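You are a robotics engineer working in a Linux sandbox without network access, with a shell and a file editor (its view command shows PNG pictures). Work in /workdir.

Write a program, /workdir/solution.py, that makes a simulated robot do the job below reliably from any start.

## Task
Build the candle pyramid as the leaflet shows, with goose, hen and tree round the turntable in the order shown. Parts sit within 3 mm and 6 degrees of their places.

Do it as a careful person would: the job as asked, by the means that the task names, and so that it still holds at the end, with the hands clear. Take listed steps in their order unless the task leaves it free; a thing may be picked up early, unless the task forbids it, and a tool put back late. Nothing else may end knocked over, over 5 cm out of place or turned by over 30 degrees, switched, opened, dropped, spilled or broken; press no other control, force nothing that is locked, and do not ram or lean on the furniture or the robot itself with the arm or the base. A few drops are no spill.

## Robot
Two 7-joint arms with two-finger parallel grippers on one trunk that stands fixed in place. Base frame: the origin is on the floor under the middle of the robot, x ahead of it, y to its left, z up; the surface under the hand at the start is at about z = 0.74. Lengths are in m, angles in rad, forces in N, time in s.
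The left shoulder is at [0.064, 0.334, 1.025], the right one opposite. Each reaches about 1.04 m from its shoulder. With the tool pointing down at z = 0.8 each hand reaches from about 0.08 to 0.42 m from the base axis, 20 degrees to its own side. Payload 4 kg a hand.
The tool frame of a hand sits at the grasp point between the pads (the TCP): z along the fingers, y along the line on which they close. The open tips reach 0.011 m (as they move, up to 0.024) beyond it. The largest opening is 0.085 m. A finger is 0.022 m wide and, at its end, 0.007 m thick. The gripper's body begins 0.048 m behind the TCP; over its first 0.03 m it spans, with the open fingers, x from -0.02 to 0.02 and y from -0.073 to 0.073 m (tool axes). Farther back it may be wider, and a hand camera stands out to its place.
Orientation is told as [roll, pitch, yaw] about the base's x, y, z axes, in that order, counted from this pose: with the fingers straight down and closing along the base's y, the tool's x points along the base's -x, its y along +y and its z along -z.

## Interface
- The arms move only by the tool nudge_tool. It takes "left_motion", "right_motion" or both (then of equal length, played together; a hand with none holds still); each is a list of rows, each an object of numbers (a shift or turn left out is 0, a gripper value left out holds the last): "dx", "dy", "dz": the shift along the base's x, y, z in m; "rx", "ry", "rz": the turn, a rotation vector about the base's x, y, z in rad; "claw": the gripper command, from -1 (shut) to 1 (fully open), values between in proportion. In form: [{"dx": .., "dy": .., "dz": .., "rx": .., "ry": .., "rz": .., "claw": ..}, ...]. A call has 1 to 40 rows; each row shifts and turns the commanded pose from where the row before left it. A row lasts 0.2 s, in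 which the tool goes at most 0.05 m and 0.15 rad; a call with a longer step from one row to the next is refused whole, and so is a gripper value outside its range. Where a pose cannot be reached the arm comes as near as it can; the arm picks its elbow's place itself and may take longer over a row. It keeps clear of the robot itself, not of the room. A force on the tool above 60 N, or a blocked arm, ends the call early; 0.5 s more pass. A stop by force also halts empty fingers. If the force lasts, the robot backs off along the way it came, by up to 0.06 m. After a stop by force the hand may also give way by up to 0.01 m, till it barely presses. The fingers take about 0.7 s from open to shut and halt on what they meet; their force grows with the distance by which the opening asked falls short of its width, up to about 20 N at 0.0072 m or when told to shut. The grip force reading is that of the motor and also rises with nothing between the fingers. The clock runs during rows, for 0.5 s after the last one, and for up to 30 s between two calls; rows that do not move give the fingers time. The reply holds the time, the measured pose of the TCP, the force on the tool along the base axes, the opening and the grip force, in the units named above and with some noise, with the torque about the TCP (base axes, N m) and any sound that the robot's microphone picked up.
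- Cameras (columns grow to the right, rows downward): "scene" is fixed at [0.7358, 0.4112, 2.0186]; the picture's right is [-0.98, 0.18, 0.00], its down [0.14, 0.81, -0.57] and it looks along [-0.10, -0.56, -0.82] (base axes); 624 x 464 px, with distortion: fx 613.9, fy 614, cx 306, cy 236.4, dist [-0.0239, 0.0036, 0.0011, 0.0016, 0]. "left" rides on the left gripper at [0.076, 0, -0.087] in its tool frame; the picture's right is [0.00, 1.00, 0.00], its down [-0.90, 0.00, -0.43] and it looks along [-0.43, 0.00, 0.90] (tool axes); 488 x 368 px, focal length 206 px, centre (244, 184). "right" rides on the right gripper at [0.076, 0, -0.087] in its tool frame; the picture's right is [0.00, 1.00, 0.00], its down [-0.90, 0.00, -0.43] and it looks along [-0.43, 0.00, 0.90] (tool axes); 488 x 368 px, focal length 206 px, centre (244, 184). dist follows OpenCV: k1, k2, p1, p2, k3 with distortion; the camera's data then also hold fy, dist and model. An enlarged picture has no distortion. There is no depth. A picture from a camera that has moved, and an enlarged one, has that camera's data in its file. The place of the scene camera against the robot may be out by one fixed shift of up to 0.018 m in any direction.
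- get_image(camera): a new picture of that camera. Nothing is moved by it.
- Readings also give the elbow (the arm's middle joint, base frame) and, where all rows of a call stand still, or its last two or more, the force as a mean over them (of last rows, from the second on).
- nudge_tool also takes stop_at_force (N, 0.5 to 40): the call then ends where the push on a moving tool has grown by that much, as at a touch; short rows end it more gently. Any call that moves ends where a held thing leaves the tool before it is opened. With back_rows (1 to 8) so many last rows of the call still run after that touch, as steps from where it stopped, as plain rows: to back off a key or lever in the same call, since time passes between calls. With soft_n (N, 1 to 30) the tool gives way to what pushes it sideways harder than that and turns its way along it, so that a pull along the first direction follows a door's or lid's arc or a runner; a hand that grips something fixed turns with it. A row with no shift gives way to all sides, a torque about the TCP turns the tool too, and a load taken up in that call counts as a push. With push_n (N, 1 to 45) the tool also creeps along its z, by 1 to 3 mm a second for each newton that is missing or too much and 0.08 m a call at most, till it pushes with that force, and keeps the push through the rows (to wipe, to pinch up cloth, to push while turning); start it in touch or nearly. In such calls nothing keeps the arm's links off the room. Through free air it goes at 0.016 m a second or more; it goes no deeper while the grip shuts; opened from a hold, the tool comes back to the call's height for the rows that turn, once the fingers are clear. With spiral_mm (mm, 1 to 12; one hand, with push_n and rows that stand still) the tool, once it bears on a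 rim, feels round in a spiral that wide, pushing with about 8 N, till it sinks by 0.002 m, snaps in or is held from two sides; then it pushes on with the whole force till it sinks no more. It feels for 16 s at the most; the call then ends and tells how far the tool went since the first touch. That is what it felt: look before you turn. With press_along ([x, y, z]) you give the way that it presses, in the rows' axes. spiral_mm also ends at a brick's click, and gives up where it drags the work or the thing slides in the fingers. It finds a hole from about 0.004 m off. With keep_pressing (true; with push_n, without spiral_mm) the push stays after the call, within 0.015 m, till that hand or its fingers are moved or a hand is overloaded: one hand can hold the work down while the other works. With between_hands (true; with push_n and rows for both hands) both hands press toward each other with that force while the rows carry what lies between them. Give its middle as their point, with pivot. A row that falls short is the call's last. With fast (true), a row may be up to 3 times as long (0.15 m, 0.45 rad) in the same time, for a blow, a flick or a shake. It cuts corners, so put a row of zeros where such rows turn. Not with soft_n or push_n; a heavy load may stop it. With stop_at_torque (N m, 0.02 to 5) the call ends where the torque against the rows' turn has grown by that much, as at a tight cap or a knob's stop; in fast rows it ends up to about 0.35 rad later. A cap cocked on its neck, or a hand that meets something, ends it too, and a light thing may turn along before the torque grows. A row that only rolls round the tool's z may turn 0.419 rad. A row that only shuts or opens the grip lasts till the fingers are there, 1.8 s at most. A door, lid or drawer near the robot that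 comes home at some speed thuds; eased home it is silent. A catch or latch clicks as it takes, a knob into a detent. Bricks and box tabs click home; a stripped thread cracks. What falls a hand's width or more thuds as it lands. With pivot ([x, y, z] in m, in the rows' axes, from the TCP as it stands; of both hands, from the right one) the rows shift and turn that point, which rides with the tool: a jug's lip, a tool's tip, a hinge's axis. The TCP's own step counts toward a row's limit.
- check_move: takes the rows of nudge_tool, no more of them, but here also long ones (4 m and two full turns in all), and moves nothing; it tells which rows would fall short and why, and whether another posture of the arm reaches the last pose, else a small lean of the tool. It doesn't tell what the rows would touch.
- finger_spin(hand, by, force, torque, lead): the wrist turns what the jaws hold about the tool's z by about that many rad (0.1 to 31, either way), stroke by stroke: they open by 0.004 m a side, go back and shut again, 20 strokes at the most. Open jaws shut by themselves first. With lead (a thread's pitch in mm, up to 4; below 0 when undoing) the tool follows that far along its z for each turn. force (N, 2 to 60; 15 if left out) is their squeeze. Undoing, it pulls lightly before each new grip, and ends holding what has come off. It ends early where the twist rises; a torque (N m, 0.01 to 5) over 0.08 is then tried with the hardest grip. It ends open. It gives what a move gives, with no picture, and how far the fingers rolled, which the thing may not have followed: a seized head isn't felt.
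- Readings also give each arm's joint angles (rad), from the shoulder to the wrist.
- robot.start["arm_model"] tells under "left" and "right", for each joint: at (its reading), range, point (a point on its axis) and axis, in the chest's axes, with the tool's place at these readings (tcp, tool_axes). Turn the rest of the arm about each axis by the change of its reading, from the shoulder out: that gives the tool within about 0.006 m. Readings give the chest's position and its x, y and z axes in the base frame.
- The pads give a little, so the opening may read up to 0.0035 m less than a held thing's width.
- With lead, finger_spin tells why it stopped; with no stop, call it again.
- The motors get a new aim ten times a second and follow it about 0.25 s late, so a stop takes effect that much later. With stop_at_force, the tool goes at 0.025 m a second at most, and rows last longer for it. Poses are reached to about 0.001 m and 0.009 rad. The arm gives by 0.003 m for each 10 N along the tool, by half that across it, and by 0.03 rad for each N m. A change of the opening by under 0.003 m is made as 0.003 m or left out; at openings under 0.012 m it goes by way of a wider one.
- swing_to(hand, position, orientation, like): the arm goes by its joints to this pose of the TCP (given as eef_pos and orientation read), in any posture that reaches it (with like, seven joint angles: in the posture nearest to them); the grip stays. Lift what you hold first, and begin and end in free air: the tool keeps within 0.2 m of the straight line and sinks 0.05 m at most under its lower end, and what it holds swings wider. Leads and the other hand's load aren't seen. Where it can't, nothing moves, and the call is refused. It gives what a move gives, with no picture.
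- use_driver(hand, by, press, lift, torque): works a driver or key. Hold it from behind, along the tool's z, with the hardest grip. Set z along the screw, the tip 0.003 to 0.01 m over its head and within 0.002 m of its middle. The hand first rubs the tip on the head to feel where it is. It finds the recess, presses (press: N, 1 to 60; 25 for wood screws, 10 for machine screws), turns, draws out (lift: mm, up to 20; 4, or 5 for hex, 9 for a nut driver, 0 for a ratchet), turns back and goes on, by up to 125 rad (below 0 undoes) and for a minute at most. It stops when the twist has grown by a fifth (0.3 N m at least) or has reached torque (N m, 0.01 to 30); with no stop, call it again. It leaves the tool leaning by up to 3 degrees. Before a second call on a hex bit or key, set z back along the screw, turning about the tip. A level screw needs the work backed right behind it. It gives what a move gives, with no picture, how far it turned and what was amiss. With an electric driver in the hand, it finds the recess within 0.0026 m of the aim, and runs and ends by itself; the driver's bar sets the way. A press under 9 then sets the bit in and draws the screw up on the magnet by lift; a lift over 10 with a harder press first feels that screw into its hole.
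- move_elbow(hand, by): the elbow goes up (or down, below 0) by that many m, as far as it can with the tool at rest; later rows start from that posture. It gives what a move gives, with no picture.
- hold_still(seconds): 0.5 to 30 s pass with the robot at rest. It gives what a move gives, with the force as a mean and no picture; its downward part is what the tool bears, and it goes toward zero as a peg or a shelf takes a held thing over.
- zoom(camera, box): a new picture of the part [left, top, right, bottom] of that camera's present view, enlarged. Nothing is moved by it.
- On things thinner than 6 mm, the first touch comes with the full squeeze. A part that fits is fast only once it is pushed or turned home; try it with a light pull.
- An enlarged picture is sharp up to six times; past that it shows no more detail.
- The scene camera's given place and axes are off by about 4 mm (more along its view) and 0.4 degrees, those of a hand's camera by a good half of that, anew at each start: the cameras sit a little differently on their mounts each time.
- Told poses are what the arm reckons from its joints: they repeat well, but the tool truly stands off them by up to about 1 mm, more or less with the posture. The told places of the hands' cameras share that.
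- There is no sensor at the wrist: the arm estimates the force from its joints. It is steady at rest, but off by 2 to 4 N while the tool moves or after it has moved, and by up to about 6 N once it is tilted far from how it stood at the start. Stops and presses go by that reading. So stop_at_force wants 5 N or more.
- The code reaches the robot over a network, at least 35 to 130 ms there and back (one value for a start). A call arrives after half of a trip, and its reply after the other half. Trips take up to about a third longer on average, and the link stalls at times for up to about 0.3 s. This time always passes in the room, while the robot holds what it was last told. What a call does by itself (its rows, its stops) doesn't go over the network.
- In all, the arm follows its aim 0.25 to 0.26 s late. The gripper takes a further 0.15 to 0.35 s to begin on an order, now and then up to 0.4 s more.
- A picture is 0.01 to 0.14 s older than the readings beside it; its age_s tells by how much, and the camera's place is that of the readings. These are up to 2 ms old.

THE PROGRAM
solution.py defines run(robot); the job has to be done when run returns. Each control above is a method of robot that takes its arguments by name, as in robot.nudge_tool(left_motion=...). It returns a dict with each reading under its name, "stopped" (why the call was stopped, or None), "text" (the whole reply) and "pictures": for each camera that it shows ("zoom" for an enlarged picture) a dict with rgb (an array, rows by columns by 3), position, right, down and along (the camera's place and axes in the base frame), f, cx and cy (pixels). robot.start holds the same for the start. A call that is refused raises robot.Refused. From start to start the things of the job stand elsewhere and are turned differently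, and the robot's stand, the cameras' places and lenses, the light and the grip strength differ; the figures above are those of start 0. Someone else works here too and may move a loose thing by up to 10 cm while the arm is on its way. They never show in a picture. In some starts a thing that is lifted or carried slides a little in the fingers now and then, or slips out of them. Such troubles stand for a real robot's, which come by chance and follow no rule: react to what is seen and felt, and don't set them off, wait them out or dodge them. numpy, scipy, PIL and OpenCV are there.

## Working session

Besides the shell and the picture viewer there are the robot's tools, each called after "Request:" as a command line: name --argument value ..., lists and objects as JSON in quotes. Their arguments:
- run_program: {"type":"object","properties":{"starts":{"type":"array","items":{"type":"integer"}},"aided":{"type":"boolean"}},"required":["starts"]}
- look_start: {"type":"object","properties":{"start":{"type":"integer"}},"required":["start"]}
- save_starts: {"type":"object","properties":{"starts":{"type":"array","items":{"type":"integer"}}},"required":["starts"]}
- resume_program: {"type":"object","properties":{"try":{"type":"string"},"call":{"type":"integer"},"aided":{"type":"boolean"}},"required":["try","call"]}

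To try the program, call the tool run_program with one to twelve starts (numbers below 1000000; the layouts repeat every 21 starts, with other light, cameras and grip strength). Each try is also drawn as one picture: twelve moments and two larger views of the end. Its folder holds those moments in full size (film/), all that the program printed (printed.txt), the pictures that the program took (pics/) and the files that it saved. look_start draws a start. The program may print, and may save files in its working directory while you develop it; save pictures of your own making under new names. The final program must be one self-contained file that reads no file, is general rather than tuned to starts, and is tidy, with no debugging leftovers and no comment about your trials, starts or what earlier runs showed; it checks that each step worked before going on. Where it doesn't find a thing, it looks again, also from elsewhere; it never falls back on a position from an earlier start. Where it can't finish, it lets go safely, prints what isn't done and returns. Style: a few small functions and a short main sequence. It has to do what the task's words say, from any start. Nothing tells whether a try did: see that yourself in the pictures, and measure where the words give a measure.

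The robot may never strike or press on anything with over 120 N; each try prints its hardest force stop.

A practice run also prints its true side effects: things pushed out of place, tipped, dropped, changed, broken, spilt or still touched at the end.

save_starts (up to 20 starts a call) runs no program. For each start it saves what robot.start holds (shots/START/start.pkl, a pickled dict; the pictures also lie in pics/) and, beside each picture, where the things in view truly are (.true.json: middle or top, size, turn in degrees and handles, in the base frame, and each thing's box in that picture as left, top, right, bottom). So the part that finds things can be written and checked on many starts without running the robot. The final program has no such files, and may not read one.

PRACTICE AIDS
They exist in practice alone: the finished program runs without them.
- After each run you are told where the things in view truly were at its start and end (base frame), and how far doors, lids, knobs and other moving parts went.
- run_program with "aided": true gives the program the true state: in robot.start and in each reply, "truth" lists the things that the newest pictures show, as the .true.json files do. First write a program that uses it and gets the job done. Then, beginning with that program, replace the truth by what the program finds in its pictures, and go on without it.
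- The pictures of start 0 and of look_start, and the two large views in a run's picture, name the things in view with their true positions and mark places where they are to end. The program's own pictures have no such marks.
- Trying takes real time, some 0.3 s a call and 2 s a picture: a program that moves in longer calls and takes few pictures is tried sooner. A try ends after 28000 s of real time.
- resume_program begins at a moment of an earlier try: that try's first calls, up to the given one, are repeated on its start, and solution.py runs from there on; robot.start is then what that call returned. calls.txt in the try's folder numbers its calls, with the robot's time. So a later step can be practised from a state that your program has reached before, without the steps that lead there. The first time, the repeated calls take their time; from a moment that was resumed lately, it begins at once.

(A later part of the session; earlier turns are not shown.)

View /workdir/tmp/v.png

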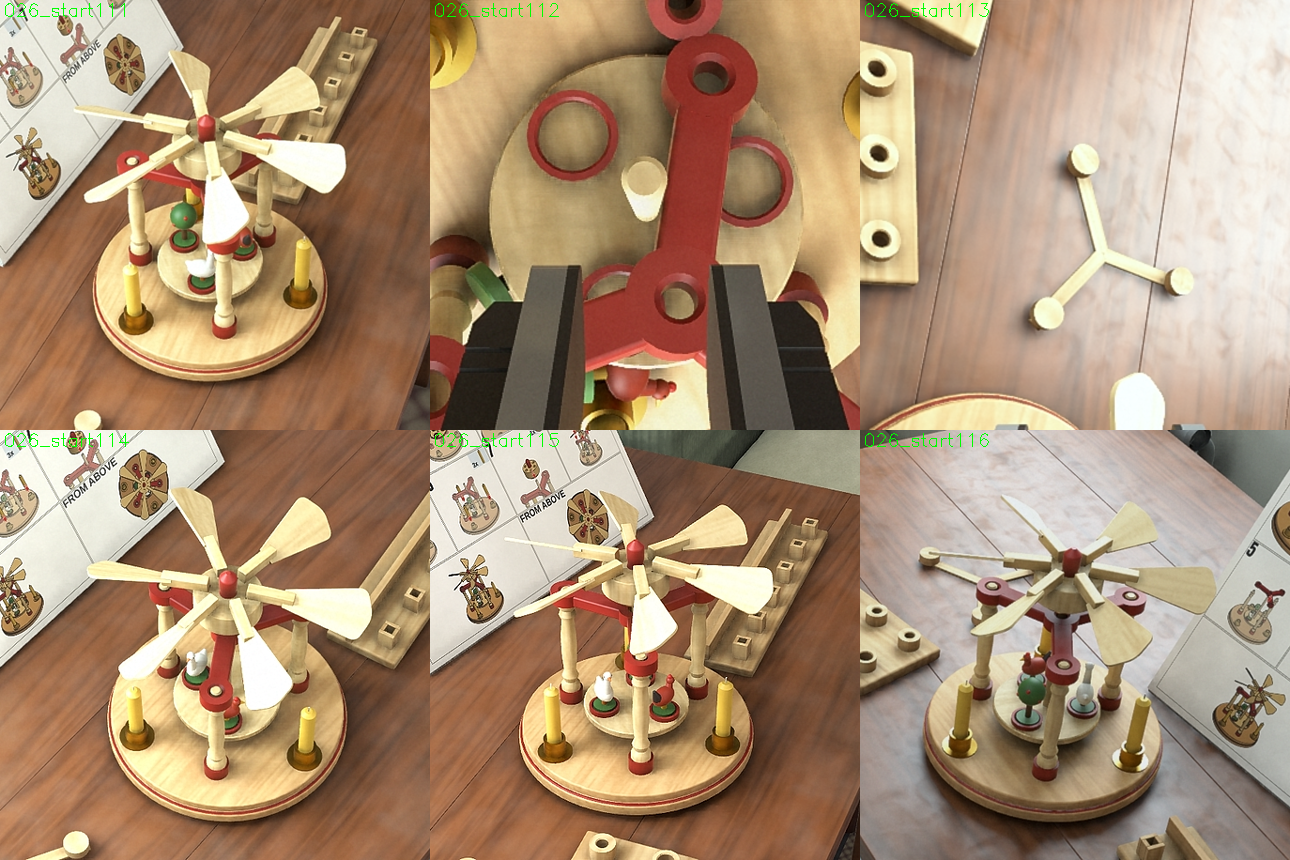

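View /workdir/runs/026_start113/film.png

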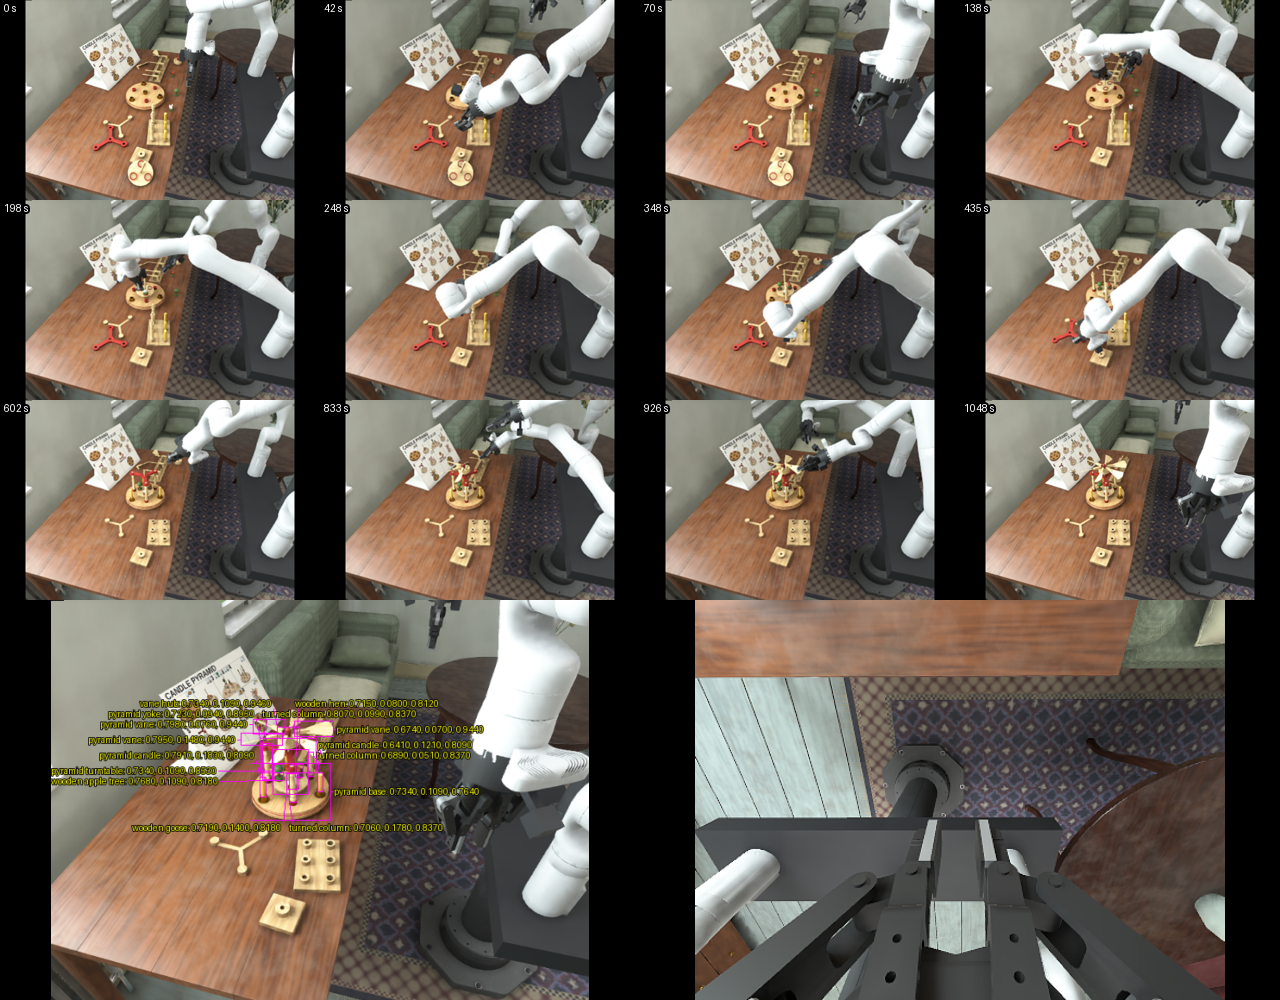

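Request:
run_program --starts '[133,123,117,118,119,122]'

```text
start 133: the program ran to its end; ended at 1030 s after 722 calls; force stops 0; side effects: none; picture: runs/032_start133/film.png
truly, at the start (base frame, m): pyramid base middle [0.416, 0.642, 0.764], turned -40.0 degrees; turned column middle [0.155, 0.792, 0.82], turned -45.0 degrees; pyramid candle middle [0.113, 0.75, 0.791], turned -45.0 degrees; turned column middle [0.194, 0.753, 0.82], turned -45.0 degrees; pyramid candle middle [0.152, 0.711, 0.791], turned -45.0 degrees; turned column middle [0.233, 0.714, 0.82], turned -45.0 degrees; pyramid candle middle [0.191, 0.672, 0.791], turned -45.0 degrees; pyramid turntable middle [-0.039, 0.818, 0.821], turned -40.0 degrees; wooden goose middle [0.498, 0.421, 0.765], turned 43.0 degrees; wooden hen middle [0.529, 0.226, 0.759], turned -173.0 degrees; wooden apple tree middle [0.514, 0.314, 0.765], turned 84.0 degrees; pyramid yoke middle [0.331, 0.937, 0.751], turned -50.0 degrees; vane hub middle [0.604, 0.268, 0.767], turned 127.0 degrees; pyramid vane middle [0.254, 0.531, 0.751], turned -82.0 degrees; pyramid vane middle [0.585, 0.492, 0.772], turned 52.0 degrees; pyramid vane middle [0.629, 0.458, 0.772], turned 52.0 degrees
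truly, at the end (base frame, m): pyramid base middle [0.416, 0.642, 0.764], turned -40.0 degrees; turned column middle [0.343, 0.655, 0.837], turned 106.0 degrees; pyramid candle middle [0.508, 0.626, 0.809], turned -29.0 degrees; turned column middle [0.442, 0.573, 0.837], turned -99.0 degrees; pyramid candle middle [0.384, 0.731, 0.809], turned -112.0 degrees; turned column middle [0.464, 0.699, 0.837], turned -93.0 degrees; pyramid candle middle [0.356, 0.571, 0.809], turned -154.0 degrees; pyramid turntable middle [0.416, 0.642, 0.853], turned -86.0 degrees; wooden hen middle [0.382, 0.642, 0.812], turned -85.0 degrees; wooden apple tree middle [0.435, 0.615, 0.818], turned -55.0 degrees; pyramid yoke middle [0.428, 0.657, 0.895], turned -40.0 degrees; vane hub middle [0.416, 0.643, 0.946], turned 56.0 degrees; pyramid vane middle [0.344, 0.648, 0.944], turned 176.0 degrees; pyramid vane middle [0.376, 0.583, 0.944], turned -124.0 degrees; pyramid vane middle [0.456, 0.703, 0.944], turned 56.0 degrees; pyramid vane middle [0.488, 0.638, 0.944], turned -4.0 degrees
The pyramid is built.

start 123: the program ran to its end; ended at 1123 s after 775 calls; force stops 0; side effects: none; picture: runs/032_start123/film.png
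truly, at the start (base frame, m): pyramid base middle [0.704, 0.107, 0.764], turned -86.0 degrees; turned column middle [0.639, 0.392, 0.82], turned -96.0 degrees; pyramid candle middle [0.579, 0.398, 0.791], turned -96.0 degrees; turned column middle [0.633, 0.337, 0.82], turned -96.0 degrees; pyramid candle middle [0.573, 0.343, 0.791], turned -96.0 degrees; turned column middle [0.627, 0.282, 0.82], turned -96.0 degrees; pyramid candle middle [0.568, 0.288, 0.791], turned -96.0 degrees; pyramid turntable middle [0.858, 0.547, 0.819], turned -143.0 degrees; wooden goose middle [0.563, -0.16, 0.765], turned -137.0 degrees; wooden hen middle [0.83, -0.14, 0.759], turned -77.0 degrees; wooden apple tree middle [0.842, -0.249, 0.765], turned 72.0 degrees; pyramid yoke middle [0.994, 0.257, 0.746], turned -173.0 degrees; vane hub middle [0.595, -0.3, 0.767], turned -90.0 degrees; pyramid vane middle [0.732, -0.06, 0.772], turned 5.0 degrees; pyramid vane middle [0.634, -0.187, 0.751], turned 49.0 degrees; pyramid vane middle [0.742, -0.17, 0.772], turned 5.0 degrees
truly, at the end (base frame, m): pyramid base middle [0.704, 0.107, 0.764], turned -86.0 degrees; turned column middle [0.662, 0.168, 0.837], turned -101.0 degrees; pyramid candle middle [0.745, 0.191, 0.809], turned -93.0 degrees; turned column middle [0.778, 0.112, 0.837], turned -82.0 degrees; pyramid candle middle [0.61, 0.1, 0.809], turned -129.0 degrees; turned column middle [0.672, 0.04, 0.837], turned -35.0 degrees; pyramid candle middle [0.757, 0.029, 0.809], turned -110.0 degrees; pyramid turntable middle [0.704, 0.107, 0.853], turned 141.0 degrees; wooden goose middle [0.671, 0.114, 0.818], turned -102.0 degrees; wooden hen middle [0.714, 0.075, 0.812], turned 21.0 degrees; wooden apple tree middle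 [0.725, 0.133, 0.818], turned 20.0 degrees; pyramid yoke middle [0.696, 0.089, 0.895], turned 154.0 degrees; vane hub middle [0.703, 0.107, 0.946], turned -41.0 degrees; pyramid vane middle [0.717, 0.178, 0.944], turned 79.0 degrees; pyramid vane middle [0.635, 0.083, 0.944], turned -161.0 degrees; pyramid vane middle [0.649, 0.154, 0.944], turned 139.0 degrees
Setback: the right hand did not get its hold on the tree.
The pyramid is built.

start 117: the program ran to its end; ended at 1147 s after 755 calls; force stops 0; side effects: none; picture: runs/032_start117/film.png
truly, at the start (base frame, m): pyramid base middle [0.696, 0.07, 0.764], turned -94.0 degrees; turned column middle [0.681, 0.358, 0.82], turned -86.0 degrees; pyramid candle middle [0.621, 0.354, 0.791], turned -86.0 degrees; turned column middle [0.685, 0.303, 0.82], turned -86.0 degrees; pyramid candle middle [0.625, 0.299, 0.791], turned -86.0 degrees; turned column middle [0.689, 0.249, 0.82], turned -86.0 degrees; pyramid candle middle [0.629, 0.244, 0.791], turned -86.0 degrees; pyramid turntable middle [0.687, 0.55, 0.822], turned 28.0 degrees; wooden goose middle [0.527, 0.045, 0.765], turned 106.0 degrees; wooden hen middle [0.616, -0.349, 0.759], turned -93.0 degrees; wooden apple tree middle [0.57, -0.183, 0.765], turned -12.0 degrees; pyramid yoke middle [0.942, 0.385, 0.746], turned -32.0 degrees; vane hub middle [0.592, -0.423, 0.767], turned 173.0 degrees; pyramid vane middle [0.527, -0.072, 0.751], turned 56.0 degrees; pyramid vane middle [0.751, -0.177, 0.772], turned -1.0 degrees; pyramid vane middle [0.853, -0.168, 0.751], turned 70.0 degrees
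truly, at the end (base frame, m): pyramid base middle [0.696, 0.07, 0.764], turned -94.0 degrees; turned column middle [0.663, 0.136, 0.837], turned -85.0 degrees; pyramid candle middle [0.747, 0.148, 0.809], turned -105.0 degrees; turned column middle [0.655, 0.008, 0.837], turned 27.0 degrees; pyramid candle middle [0.602, 0.075, 0.809], turned -66.0 degrees; turned column middle [0.769, 0.065, 0.837], turned -32.0 degrees; pyramid candle middle [0.738, -0.015, 0.809], turned -50.0 degrees; pyramid turntable middle [0.696, 0.069, 0.853], turned -84.0 degrees; wooden goose middle [0.714, 0.04, 0.818], turned 36.0 degrees; wooden hen middle [0.711, 0.099, 0.812], turned 156.0 degrees; wooden apple tree middle [0.662, 0.066, 0.818], turned 6.0 degrees; pyramid yoke middle [0.714, 0.068, 0.895], turned -94.0 degrees; vane hub middle [0.696, 0.069, 0.946], turned 87.0 degrees; pyramid vane middle [0.76, 0.102, 0.944], turned 27.0 degrees; pyramid vane middle [0.693, -0.003, 0.944], turned -93.0 degrees; pyramid vane middle [0.632, 0.036, 0.944], turned -153.0 degrees
The pyramid is built.

start 118: the program ran to its end; ended at 1086 s after 729 calls; force stops 0; side effects: none; picture: runs/032_start118/film.png
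truly, at the start (base frame, m): pyramid base middle [0.767, 0.002, 0.764], turned -91.0 degrees; turned column middle [0.654, 0.284, 0.82], turned -103.0 degrees; pyramid candle middle [0.595, 0.297, 0.791], turned -103.0 degrees; turned column middle [0.642, 0.231, 0.82], turned -103.0 degrees; pyramid candle middle [0.583, 0.244, 0.791], turned -103.0 degrees; turned column middle [0.63, 0.177, 0.82], turned -103.0 degrees; pyramid candle middle [0.571, 0.19, 0.791], turned -103.0 degrees; pyramid turntable middle [0.64, 0.537, 0.819], turned -112.0 degrees; wooden goose middle [0.589, -0.116, 0.765], turned -173.0 degrees; wooden hen middle [0.596, 0.075, 0.759], turned 157.0 degrees; wooden apple tree middle [0.545, -0.432, 0.765], turned 87.0 degrees; pyramid yoke middle [0.935, 0.29, 0.752], turned -125.0 degrees; vane hub middle [0.704, -0.542, 0.767], turned 98.0 degrees; pyramid vane middle [0.73, -0.172, 0.772], turned 2.0 degrees; pyramid vane middle [0.561, -0.355, 0.751], turned -167.0 degrees; pyramid vane middle [0.736, -0.282, 0.772], turned 2.0 degrees
truly, at the end (base frame, m): pyramid base middle [0.767, 0.002, 0.764], turned -91.0 degrees; turned column middle [0.841, 0.002, 0.837], turned -111.0 degrees; pyramid candle middle [0.815, 0.083, 0.809], turned -86.0 degrees; turned column middle [0.731, 0.067, 0.837], turned -139.0 degrees; pyramid candle middle [0.673, 0.003, 0.809], turned -153.0 degrees; turned column middle [0.729, -0.062, 0.837], turned -116.0 degrees; pyramid candle middle [0.813, -0.08, 0.809], turned -139.0 degrees; pyramid turntable middle [0.767, 0.002, 0.853], turned 146.0 degrees; wooden goose middle [0.786, 0.03, 0.818], turned 146.0 degrees; wooden hen middle [0.733, 0.007, 0.812], turned -93.0 degrees; wooden apple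 tree middle [0.782, -0.029, 0.818], turned 102.0 degrees; pyramid yoke middle [0.758, -0.014, 0.895], turned 149.0 degrees; vane hub middle [0.767, 0.002, 0.946], turned 73.0 degrees; pyramid vane middle [0.817, -0.05, 0.944], turned -47.0 degrees; pyramid vane middle [0.698, -0.019, 0.945], turned -162.0 degrees; pyramid vane middle [0.788, 0.071, 0.944], turned 73.0 degrees
Setback: the tree is not where it was.
The pyramid is built.

start 119: the program ran to its end; ended at 2066 s after 886 calls; force stops 0; side effects: pyr tree on the floor; picture: runs/032_start119/film.png
truly, at the start (base frame, m): pyramid base middle [0.401, 0.62, 0.764], turned -48.0 degrees; turned column middle [0.17, 0.815, 0.82], turned -48.0 degrees; pyramid candle middle [0.126, 0.775, 0.791], turned -48.0 degrees; turned column middle [0.207, 0.774, 0.82], turned -48.0 degrees; pyramid candle middle [0.162, 0.734, 0.791], turned -48.0 degrees; turned column middle [0.244, 0.734, 0.82], turned -48.0 degrees; pyramid candle middle [0.199, 0.693, 0.791], turned -48.0 degrees; pyramid turntable middle [0.103, 0.983, 0.82], turned -113.0 degrees; wooden goose middle [0.279, 0.486, 0.765], turned 37.0 degrees; wooden hen middle [0.523, 0.344, 0.759], turned 114.0 degrees; wooden apple tree middle [0.577, 0.266, 0.765], turned -104.0 degrees; pyramid yoke middle [0.334, 0.894, 0.75], turned 140.0 degrees; vane hub middle [0.66, 0.198, 0.767], turned 158.0 degrees; pyramid vane middle [0.529, 0.514, 0.772], turned 46.0 degrees; pyramid vane middle [0.569, 0.476, 0.772], turned 46.0 degrees; pyramid vane middle [0.784, 0.373, 0.751], turned -112.0 degrees
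truly, at the end (base frame, m): pyramid base middle [0.401, 0.62, 0.764], turned -48.0 degrees; turned column middle [0.17, 0.815, 0.82], turned -48.0 degrees; pyramid candle middle [0.126, 0.775, 0.791], turned -48.0 degrees; turned column middle [0.207, 0.774, 0.82], turned -48.0 degrees; pyramid candle middle [0.162, 0.734, 0.791], turned -48.0 degrees; turned column middle [0.244, 0.734, 0.82], turned -48.0 degrees; pyramid candle middle [0.199, 0.693, 0.791], turned -48.0 degrees; pyramid turntable middle [0.401, 0.62, 0.853], turned -123.0 degrees; wooden goose middle [0.433, 0.634, 0.818], turned 118.0 degrees; wooden hen middle [0.374, 0.64, 0.812], turned -122.0 degrees; wooden apple tree middle [0.249, -0.101, 0.017], turned -23.0 degrees; pyramid yoke middle [0.334, 0.894, 0.75], turned 140.0 degrees; vane hub middle [0.66, 0.198, 0.767], turned 158.0 degrees; pyramid vane middle [0.529, 0.514, 0.772], turned 46.0 degrees; pyramid vane middle [0.569, 0.476, 0.772], turned 46.0 degrees; pyramid vane middle [0.784, 0.373, 0.751], turned -112.0 degrees
Setback: the tree slipped out of the right hand.
Setback: no way was found to bring a tree to its place.
Setback: no way was found to bring a tree to its place.
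Setback: no way was found to bring a tree to its place.
Setback: no way was found to bring a tree to its place.
Setback: no way was found to bring a tree to its place.
Setback: no way was found to bring a tree to its place.
Setback: no way was found to bring a tree to its place.
Setback: no way was found to bring a tree to its place.
Setback: no way was found to bring a tree to its place.
Not done: tree, column, yoke, candle, hub, vane

start 122: the program ran to its end; ended at 1005 s after 727 calls; force stops 0; side effects: none; picture: runs/032_start122/film.png
truly, at the start (base frame, m): pyramid base middle [0.754, 0.128, 0.764], turned -90.0 degrees; turned column middle [0.668, 0.403, 0.82], turned -95.0 degrees; pyramid candle middle [0.608, 0.408, 0.791], turned -95.0 degrees; turned column middle [0.664, 0.348, 0.82], turned -95.0 degrees; pyramid candle middle [0.604, 0.353, 0.791], turned -95.0 degrees; turned column middle [0.659, 0.294, 0.82], turned -95.0 degrees; pyramid candle middle [0.599, 0.298, 0.791], turned -95.0 degrees; pyramid turntable middle [0.582, 0.625, 0.819], turned -127.0 degrees; wooden goose middle [0.568, -0.09, 0.765], turned 7.0 degrees; wooden hen middle [0.57, -0.199, 0.759], turned 169.0 degrees; wooden apple tree middle [0.549, -0.378, 0.765], turned -14.0 degrees; pyramid yoke middle [0.866, 0.403, 0.759], turned -127.0 degrees; vane hub middle [0.766, -0.43, 0.767], turned -20.0 degrees; pyramid vane middle [0.74, -0.064, 0.772], turned 5.0 degrees; pyramid vane middle [0.746, -0.118, 0.772], turned 5.0 degrees; pyramid vane middle [0.546, 0.021, 0.751], turned 35.0 degrees
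truly, at the end (base frame, m): pyramid base middle [0.754, 0.128, 0.764], turned -90.0 degrees; turned column middle [0.828, 0.128, 0.837], turned 119.0 degrees; pyramid candle middle [0.66, 0.127, 0.809], turned -90.0 degrees; turned column middle [0.717, 0.063, 0.837], turned -139.0 degrees; pyramid candle middle [0.8, 0.21, 0.809], turned -137.0 degrees; turned column middle [0.717, 0.191, 0.837], turned -89.0 degrees; pyramid candle middle [0.801, 0.046, 0.809], turned -50.0 degrees; pyramid turntable middle [0.753, 0.128, 0.853], turned 103.0 degrees; wooden goose middle [0.741, 0.096, 0.818], turned -18.0 degrees; wooden hen middle [0.787, 0.133, 0.812], turned 103.0 degrees; wooden apple tree middle [0.73, 0.153, 0.818], turned -35.0 degrees; pyramid yoke middle [0.744, 0.111, 0.895], turned 150.0 degrees; vane hub middle [0.754, 0.127, 0.946], turned -80.0 degrees; pyramid vane middle [0.821, 0.102, 0.944], turned -20.0 degrees; pyramid vane middle [0.766, 0.056, 0.944], turned -80.0 degrees; pyramid vane middle [0.741, 0.198, 0.944], turned 100.0 degrees
The pyramid is built.
```

```bash
cd /workdir; cmp solution.py tmp/final_v3.py && echo same; ls; ls -d tries/032* 2>/dev/null || ls -d */032*; cat dev/last.py; cat dev/pz.py
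```

```text
same
__pycache__
dev
kin_probe.py
notes.txt
pics
runs
shots
solution.py
src
start0
tmp
tools.py
runs/032_start117
runs/032_start118
runs/032_start119
runs/032_start122
runs/032_start123
runs/032_start133
"""the end of some tries, from the program's last scene pictures: python3 dev/last.py run"""
import sys,glob,cv2,numpy as np,json
ims=[]
for d in sorted(sum((glob.glob(f'/workdir/runs/{int(r):03d}_start*') for r in sys.argv[1:]),[])):
    P=sorted(glob.glob(d+'/pics/*.png'),key=lambda p:int(p.split('/')[-1].split('_')[0]))[-8:]
    def wood(p):
        im=cv2.imread(p).astype(int);h,w=im.shape[:2];c=im[h//4:3*h//4,w//4:3*w//4];return ((c[...,2]-c[...,1]>60)&(c[...,1]-c[...,0]<12)).sum()
    im=cv2.imread(max(P[-5:],key=wood));h,w=im.shape[:2];im=cv2.resize(im[:,(w-h)//2:(w+h)//2],(430,430),interpolation=cv2.INTER_CUBIC);cv2.putText(im,d.split('/')[-1],(3,16),0,.6,(0,255,0),1);ims.append(im)
while len(ims)%3: ims.append(ims[0]*0)
cv2.imwrite('/workdir/tmp/v.png',np.vstack([np.hstack(ims[i:i+3]) for i in range(0,len(ims),3)]))
"""montage of a try's pictures by call number: python3 dev/pz.py run start call,call [columns]"""
import sys,glob,cv2,numpy as np
d=f'/workdir/runs/{int(sys.argv[1]):03d}_start{sys.argv[2]}/';C=int(sys.argv[4]) if len(sys.argv)>4 else 3
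calls=[int(l.split()[0]) for l in open(d+'calls.txt') if 'zoom' in l]
pics=dict(zip(calls,sorted(glob.glob(d+'pics/*_zoom.png'),key=lambda p:int(p.split('/')[-1].split('_')[0]))))
ims=[]
for n in map(int,sys.argv[3].split(',')):
    im=cv2.resize(cv2.imread(pics[n]),(1464//C,1104//C),interpolation=cv2.INTER_AREA);cv2.putText(im,f'{n} p{pics[n].split("/")[-1][:-9]}',(3,16),0,.6,(0,255,0),2);ims.append(im)
while len(ims)%C: ims.append(ims[0]*0)
cv2.imwrite('/workdir/tmp/v.png',np.vstack([np.hstack(ims[i:i+C]) for i in range(0,len(ims),C)]))
```

```bash
cd /workdir; export OPENBLAS_NUM_THREADS=1; python3 dev/last.py 32; cat runs/032_start119/printed.txt | tail -20; echo ---; cat runs/032_start118/printed.txt | tail; wc -l runs/032_start119/calls.txt runs/032_start118/calls.txt; ls runs/032_start119; wc -l src/*
```

```text
Setback: the tree slipped out of the right hand.
Setback: no way was found to bring a tree to its place.
Setback: no way was found to bring a tree to its place.
Setback: no way was found to bring a tree to its place.
Setback: no way was found to bring a tree to its place.
Setback: no way was found to bring a tree to its place.
Setback: no way was found to bring a tree to its place.
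Setback: no way was found to bring a tree to its place.
Setback: no way was found to bring a tree to its place.
Setback: no way was found to bring a tree to its place.
Not done: tree, column, yoke, candle, hub, vane
---
Setback: the tree is not where it was.
The pyramid is built.
  883 runs/032_start119/calls.txt
  722 runs/032_start118/calls.txt
 1605 total
calls.txt
film
film.png
pics
printed.txt
solution.py
      0 src/__pycache__
     93 src/a_math.py
    129 src/b_solid.py
    117 src/c_shapes.py
    118 src/d_view.py
     94 src/e_fit.py
    389 src/f_find.py
    180 src/g_arm.py
     99 src/h_path.py
    277 src/i_grasp.py
    273 src/j_rig.py
    639 src/k_task.py
    276 src/l_survey.py
     74 src/m_main.py
   2758 totalwc: src/__pycache__: Is a directory
```

View /workdir/tmp/v.png

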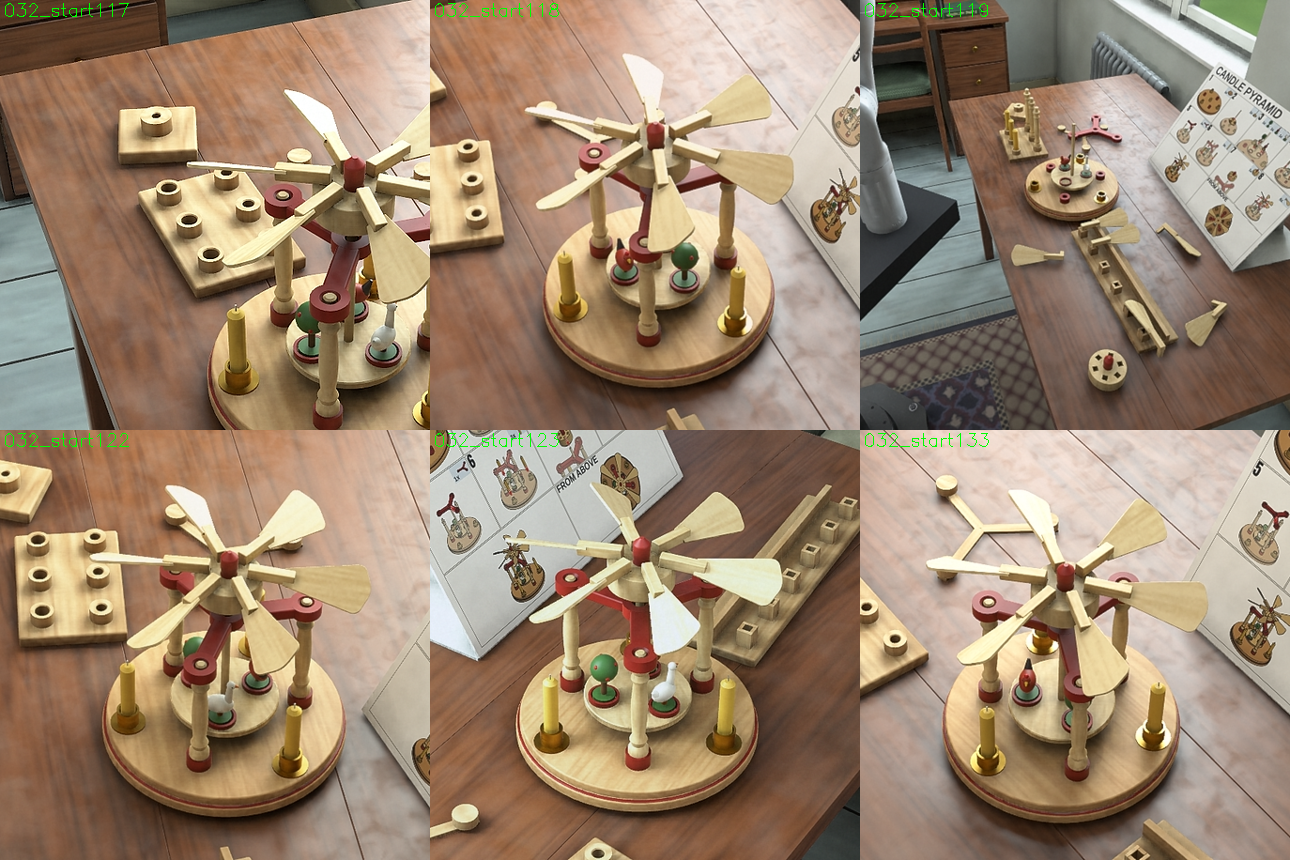

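```bash
cd /workdir; export OPENBLAS_NUM_THREADS=1; cut -c1-150 runs/032_start119/calls.txt | sed -n '1,12p'; awk 'NR>100 && NR<260' runs/032_start119/calls.txt | cut -c1-110 | head -170
```

```text
1 2.0 s swing_to
2 4.5 s swing_to
3 4.7 s zoom
4 4.8 s zoom
5 5.0 s zoom
6 7.5 s zoom
7 9.5 s swing_to
8 9.7 s zoom
9 9.8 s zoom
10 12.1 s swing_to
11 15.2 s swing_to
12 15.4 s zoom
101 167.6 s nudge_tool
102 167.8 s zoom
103 168.0 s zoom
104 168.1 s zoom
105 170.9 s nudge_tool
106 171.1 s zoom
107 171.2 s zoom
108 171.4 s zoom
109 175.8 s nudge_tool
110 175.9 s zoom
111 176.1 s zoom
112 176.3 s zoom
113 179.0 s nudge_tool
114 180.0 s nudge_tool
115 181.1 s nudge_tool
116 181.2 s zoom
117 181.4 s zoom
118 181.6 s zoom
119 185.9 s nudge_tool
120 193.0 s swing_to
121 195.3 s swing_to
122 198.7 s swing_to
123 198.9 s zoom
124 199.1 s zoom
125 200.3 s nudge_tool
126 201.9 s nudge_tool
127 203.2 s nudge_tool
128 205.4 s nudge_tool
129 213.0 s swing_to
130 215.8 s swing_to
131 216.9 s swing_to
132 219.4 s nudge_tool
133 220.7 s nudge_tool
134 221.7 s nudge_tool
135 222.8 s nudge_tool
136 225.1 s nudge_tool
137 230.4 s swing_to
138 233.6 s swing_to
139 236.7 s swing_to
140 236.8 s zoom
141 237.0 s zoom
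142 238.1 s nudge_tool
143 239.8 s nudge_tool
144 241.3 s nudge_tool
145 243.5 s nudge_tool
146 251.9 s swing_to
147 260.0 s swing_to
148 263.2 s swing_to
149 264.7 s swing_to
150 265.1 s zoom
151 265.3 s zoom
152 269.0 s nudge_tool
153 269.2 s zoom
154 269.3 s zoom
155 272.0 s nudge_tool
156 272.2 s zoom
157 272.4 s zoom
158 275.9 s nudge_tool
159 276.1 s zoom
160 276.3 s zoom
161 278.9 s nudge_tool
162 280.0 s nudge_tool
163 281.0 s nudge_tool
164 281.2 s zoom
165 281.4 s zoom
166 285.8 s nudge_tool
167 288.0 s swing_to
168 289.6 s swing_to
169 289.7 s zoom
170 289.9 s zoom
171 291.1 s nudge_tool
172 292.8 s nudge_tool
173 294.0 s nudge_tool
174 296.3 s nudge_tool
175 303.6 s swing_to
176 305.5 s swing_to
177 307.0 s swing_to
178 308.7 s swing_to
179 310.2 s swing_to
180 315.0 s swing_to
181 316.6 s swing_to
182 317.1 s zoom
183 317.2 s zoom
184 317.4 s zoom
185 322.2 s swing_to
186 323.3 s swing_to
187 323.7 s zoom
188 323.9 s zoom
189 324.1 s zoom
190 328.8 s nudge_tool
191 329.2 s zoom
192 329.4 s zoom
193 329.5 s zoom
194 332.8 s nudge_tool
195 333.0 s zoom
196 333.3 s zoom
197 333.4 s zoom
198 336.8 s nudge_tool
199 336.9 s zoom
200 337.1 s zoom
201 337.3 s zoom
202 341.2 s nudge_tool
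203 342.3 s nudge_tool
204 343.4 s nudge_tool
205 343.6 s zoom
206 343.7 s zoom
207 343.9 s zoom
208 348.1 s nudge_tool
209 350.5 s swing_to
210 350.6 s zoom
211 350.8 s zoom
212 352.0 s nudge_tool
213 353.7 s nudge_tool
214 355.0 s nudge_tool
215 357.3 s nudge_tool
216 360.8 s swing_to
217 364.1 s swing_to
218 367.1 s swing_to
219 368.1 s nudge_tool
220 371.5 s swing_to
221 375.4 s swing_to
222 379.2 s swing_to
223 379.6 s zoom
224 379.7 s zoom
225 379.9 s zoom
226 380.1 s zoom
227 380.2 s zoom
228 380.4 s zoom
229 380.6 s zoom
230 380.7 s zoom
231 384.9 s swing_to
232 385.1 s zoom
233 389.8 s swing_to
234 394.3 s swing_to
235 394.4 s zoom
236 396.7 s swing_to
237 400.2 s swing_to
238 400.5 s zoom
239 402.5 s swing_to
240 402.6 s zoom
241 405.3 s swing_to
242 405.5 s zoom
243 414.0 s zoom
244 419.2 s swing_to
245 419.4 s zoom
246 421.3 s swing_to
247 423.2 s swing_to
248 423.4 s zoom
249 423.5 s zoom
250 428.0 s swing_to
251 432.4 s swing_to
252 432.6 s zoom
253 432.7 s zoom
254 436.7 s swing_to
255 436.9 s zoom
256 437.0 s zoom
257 440.8 s swing_to
258 443.2 s swing_to
259 445.5 s swing_to
```

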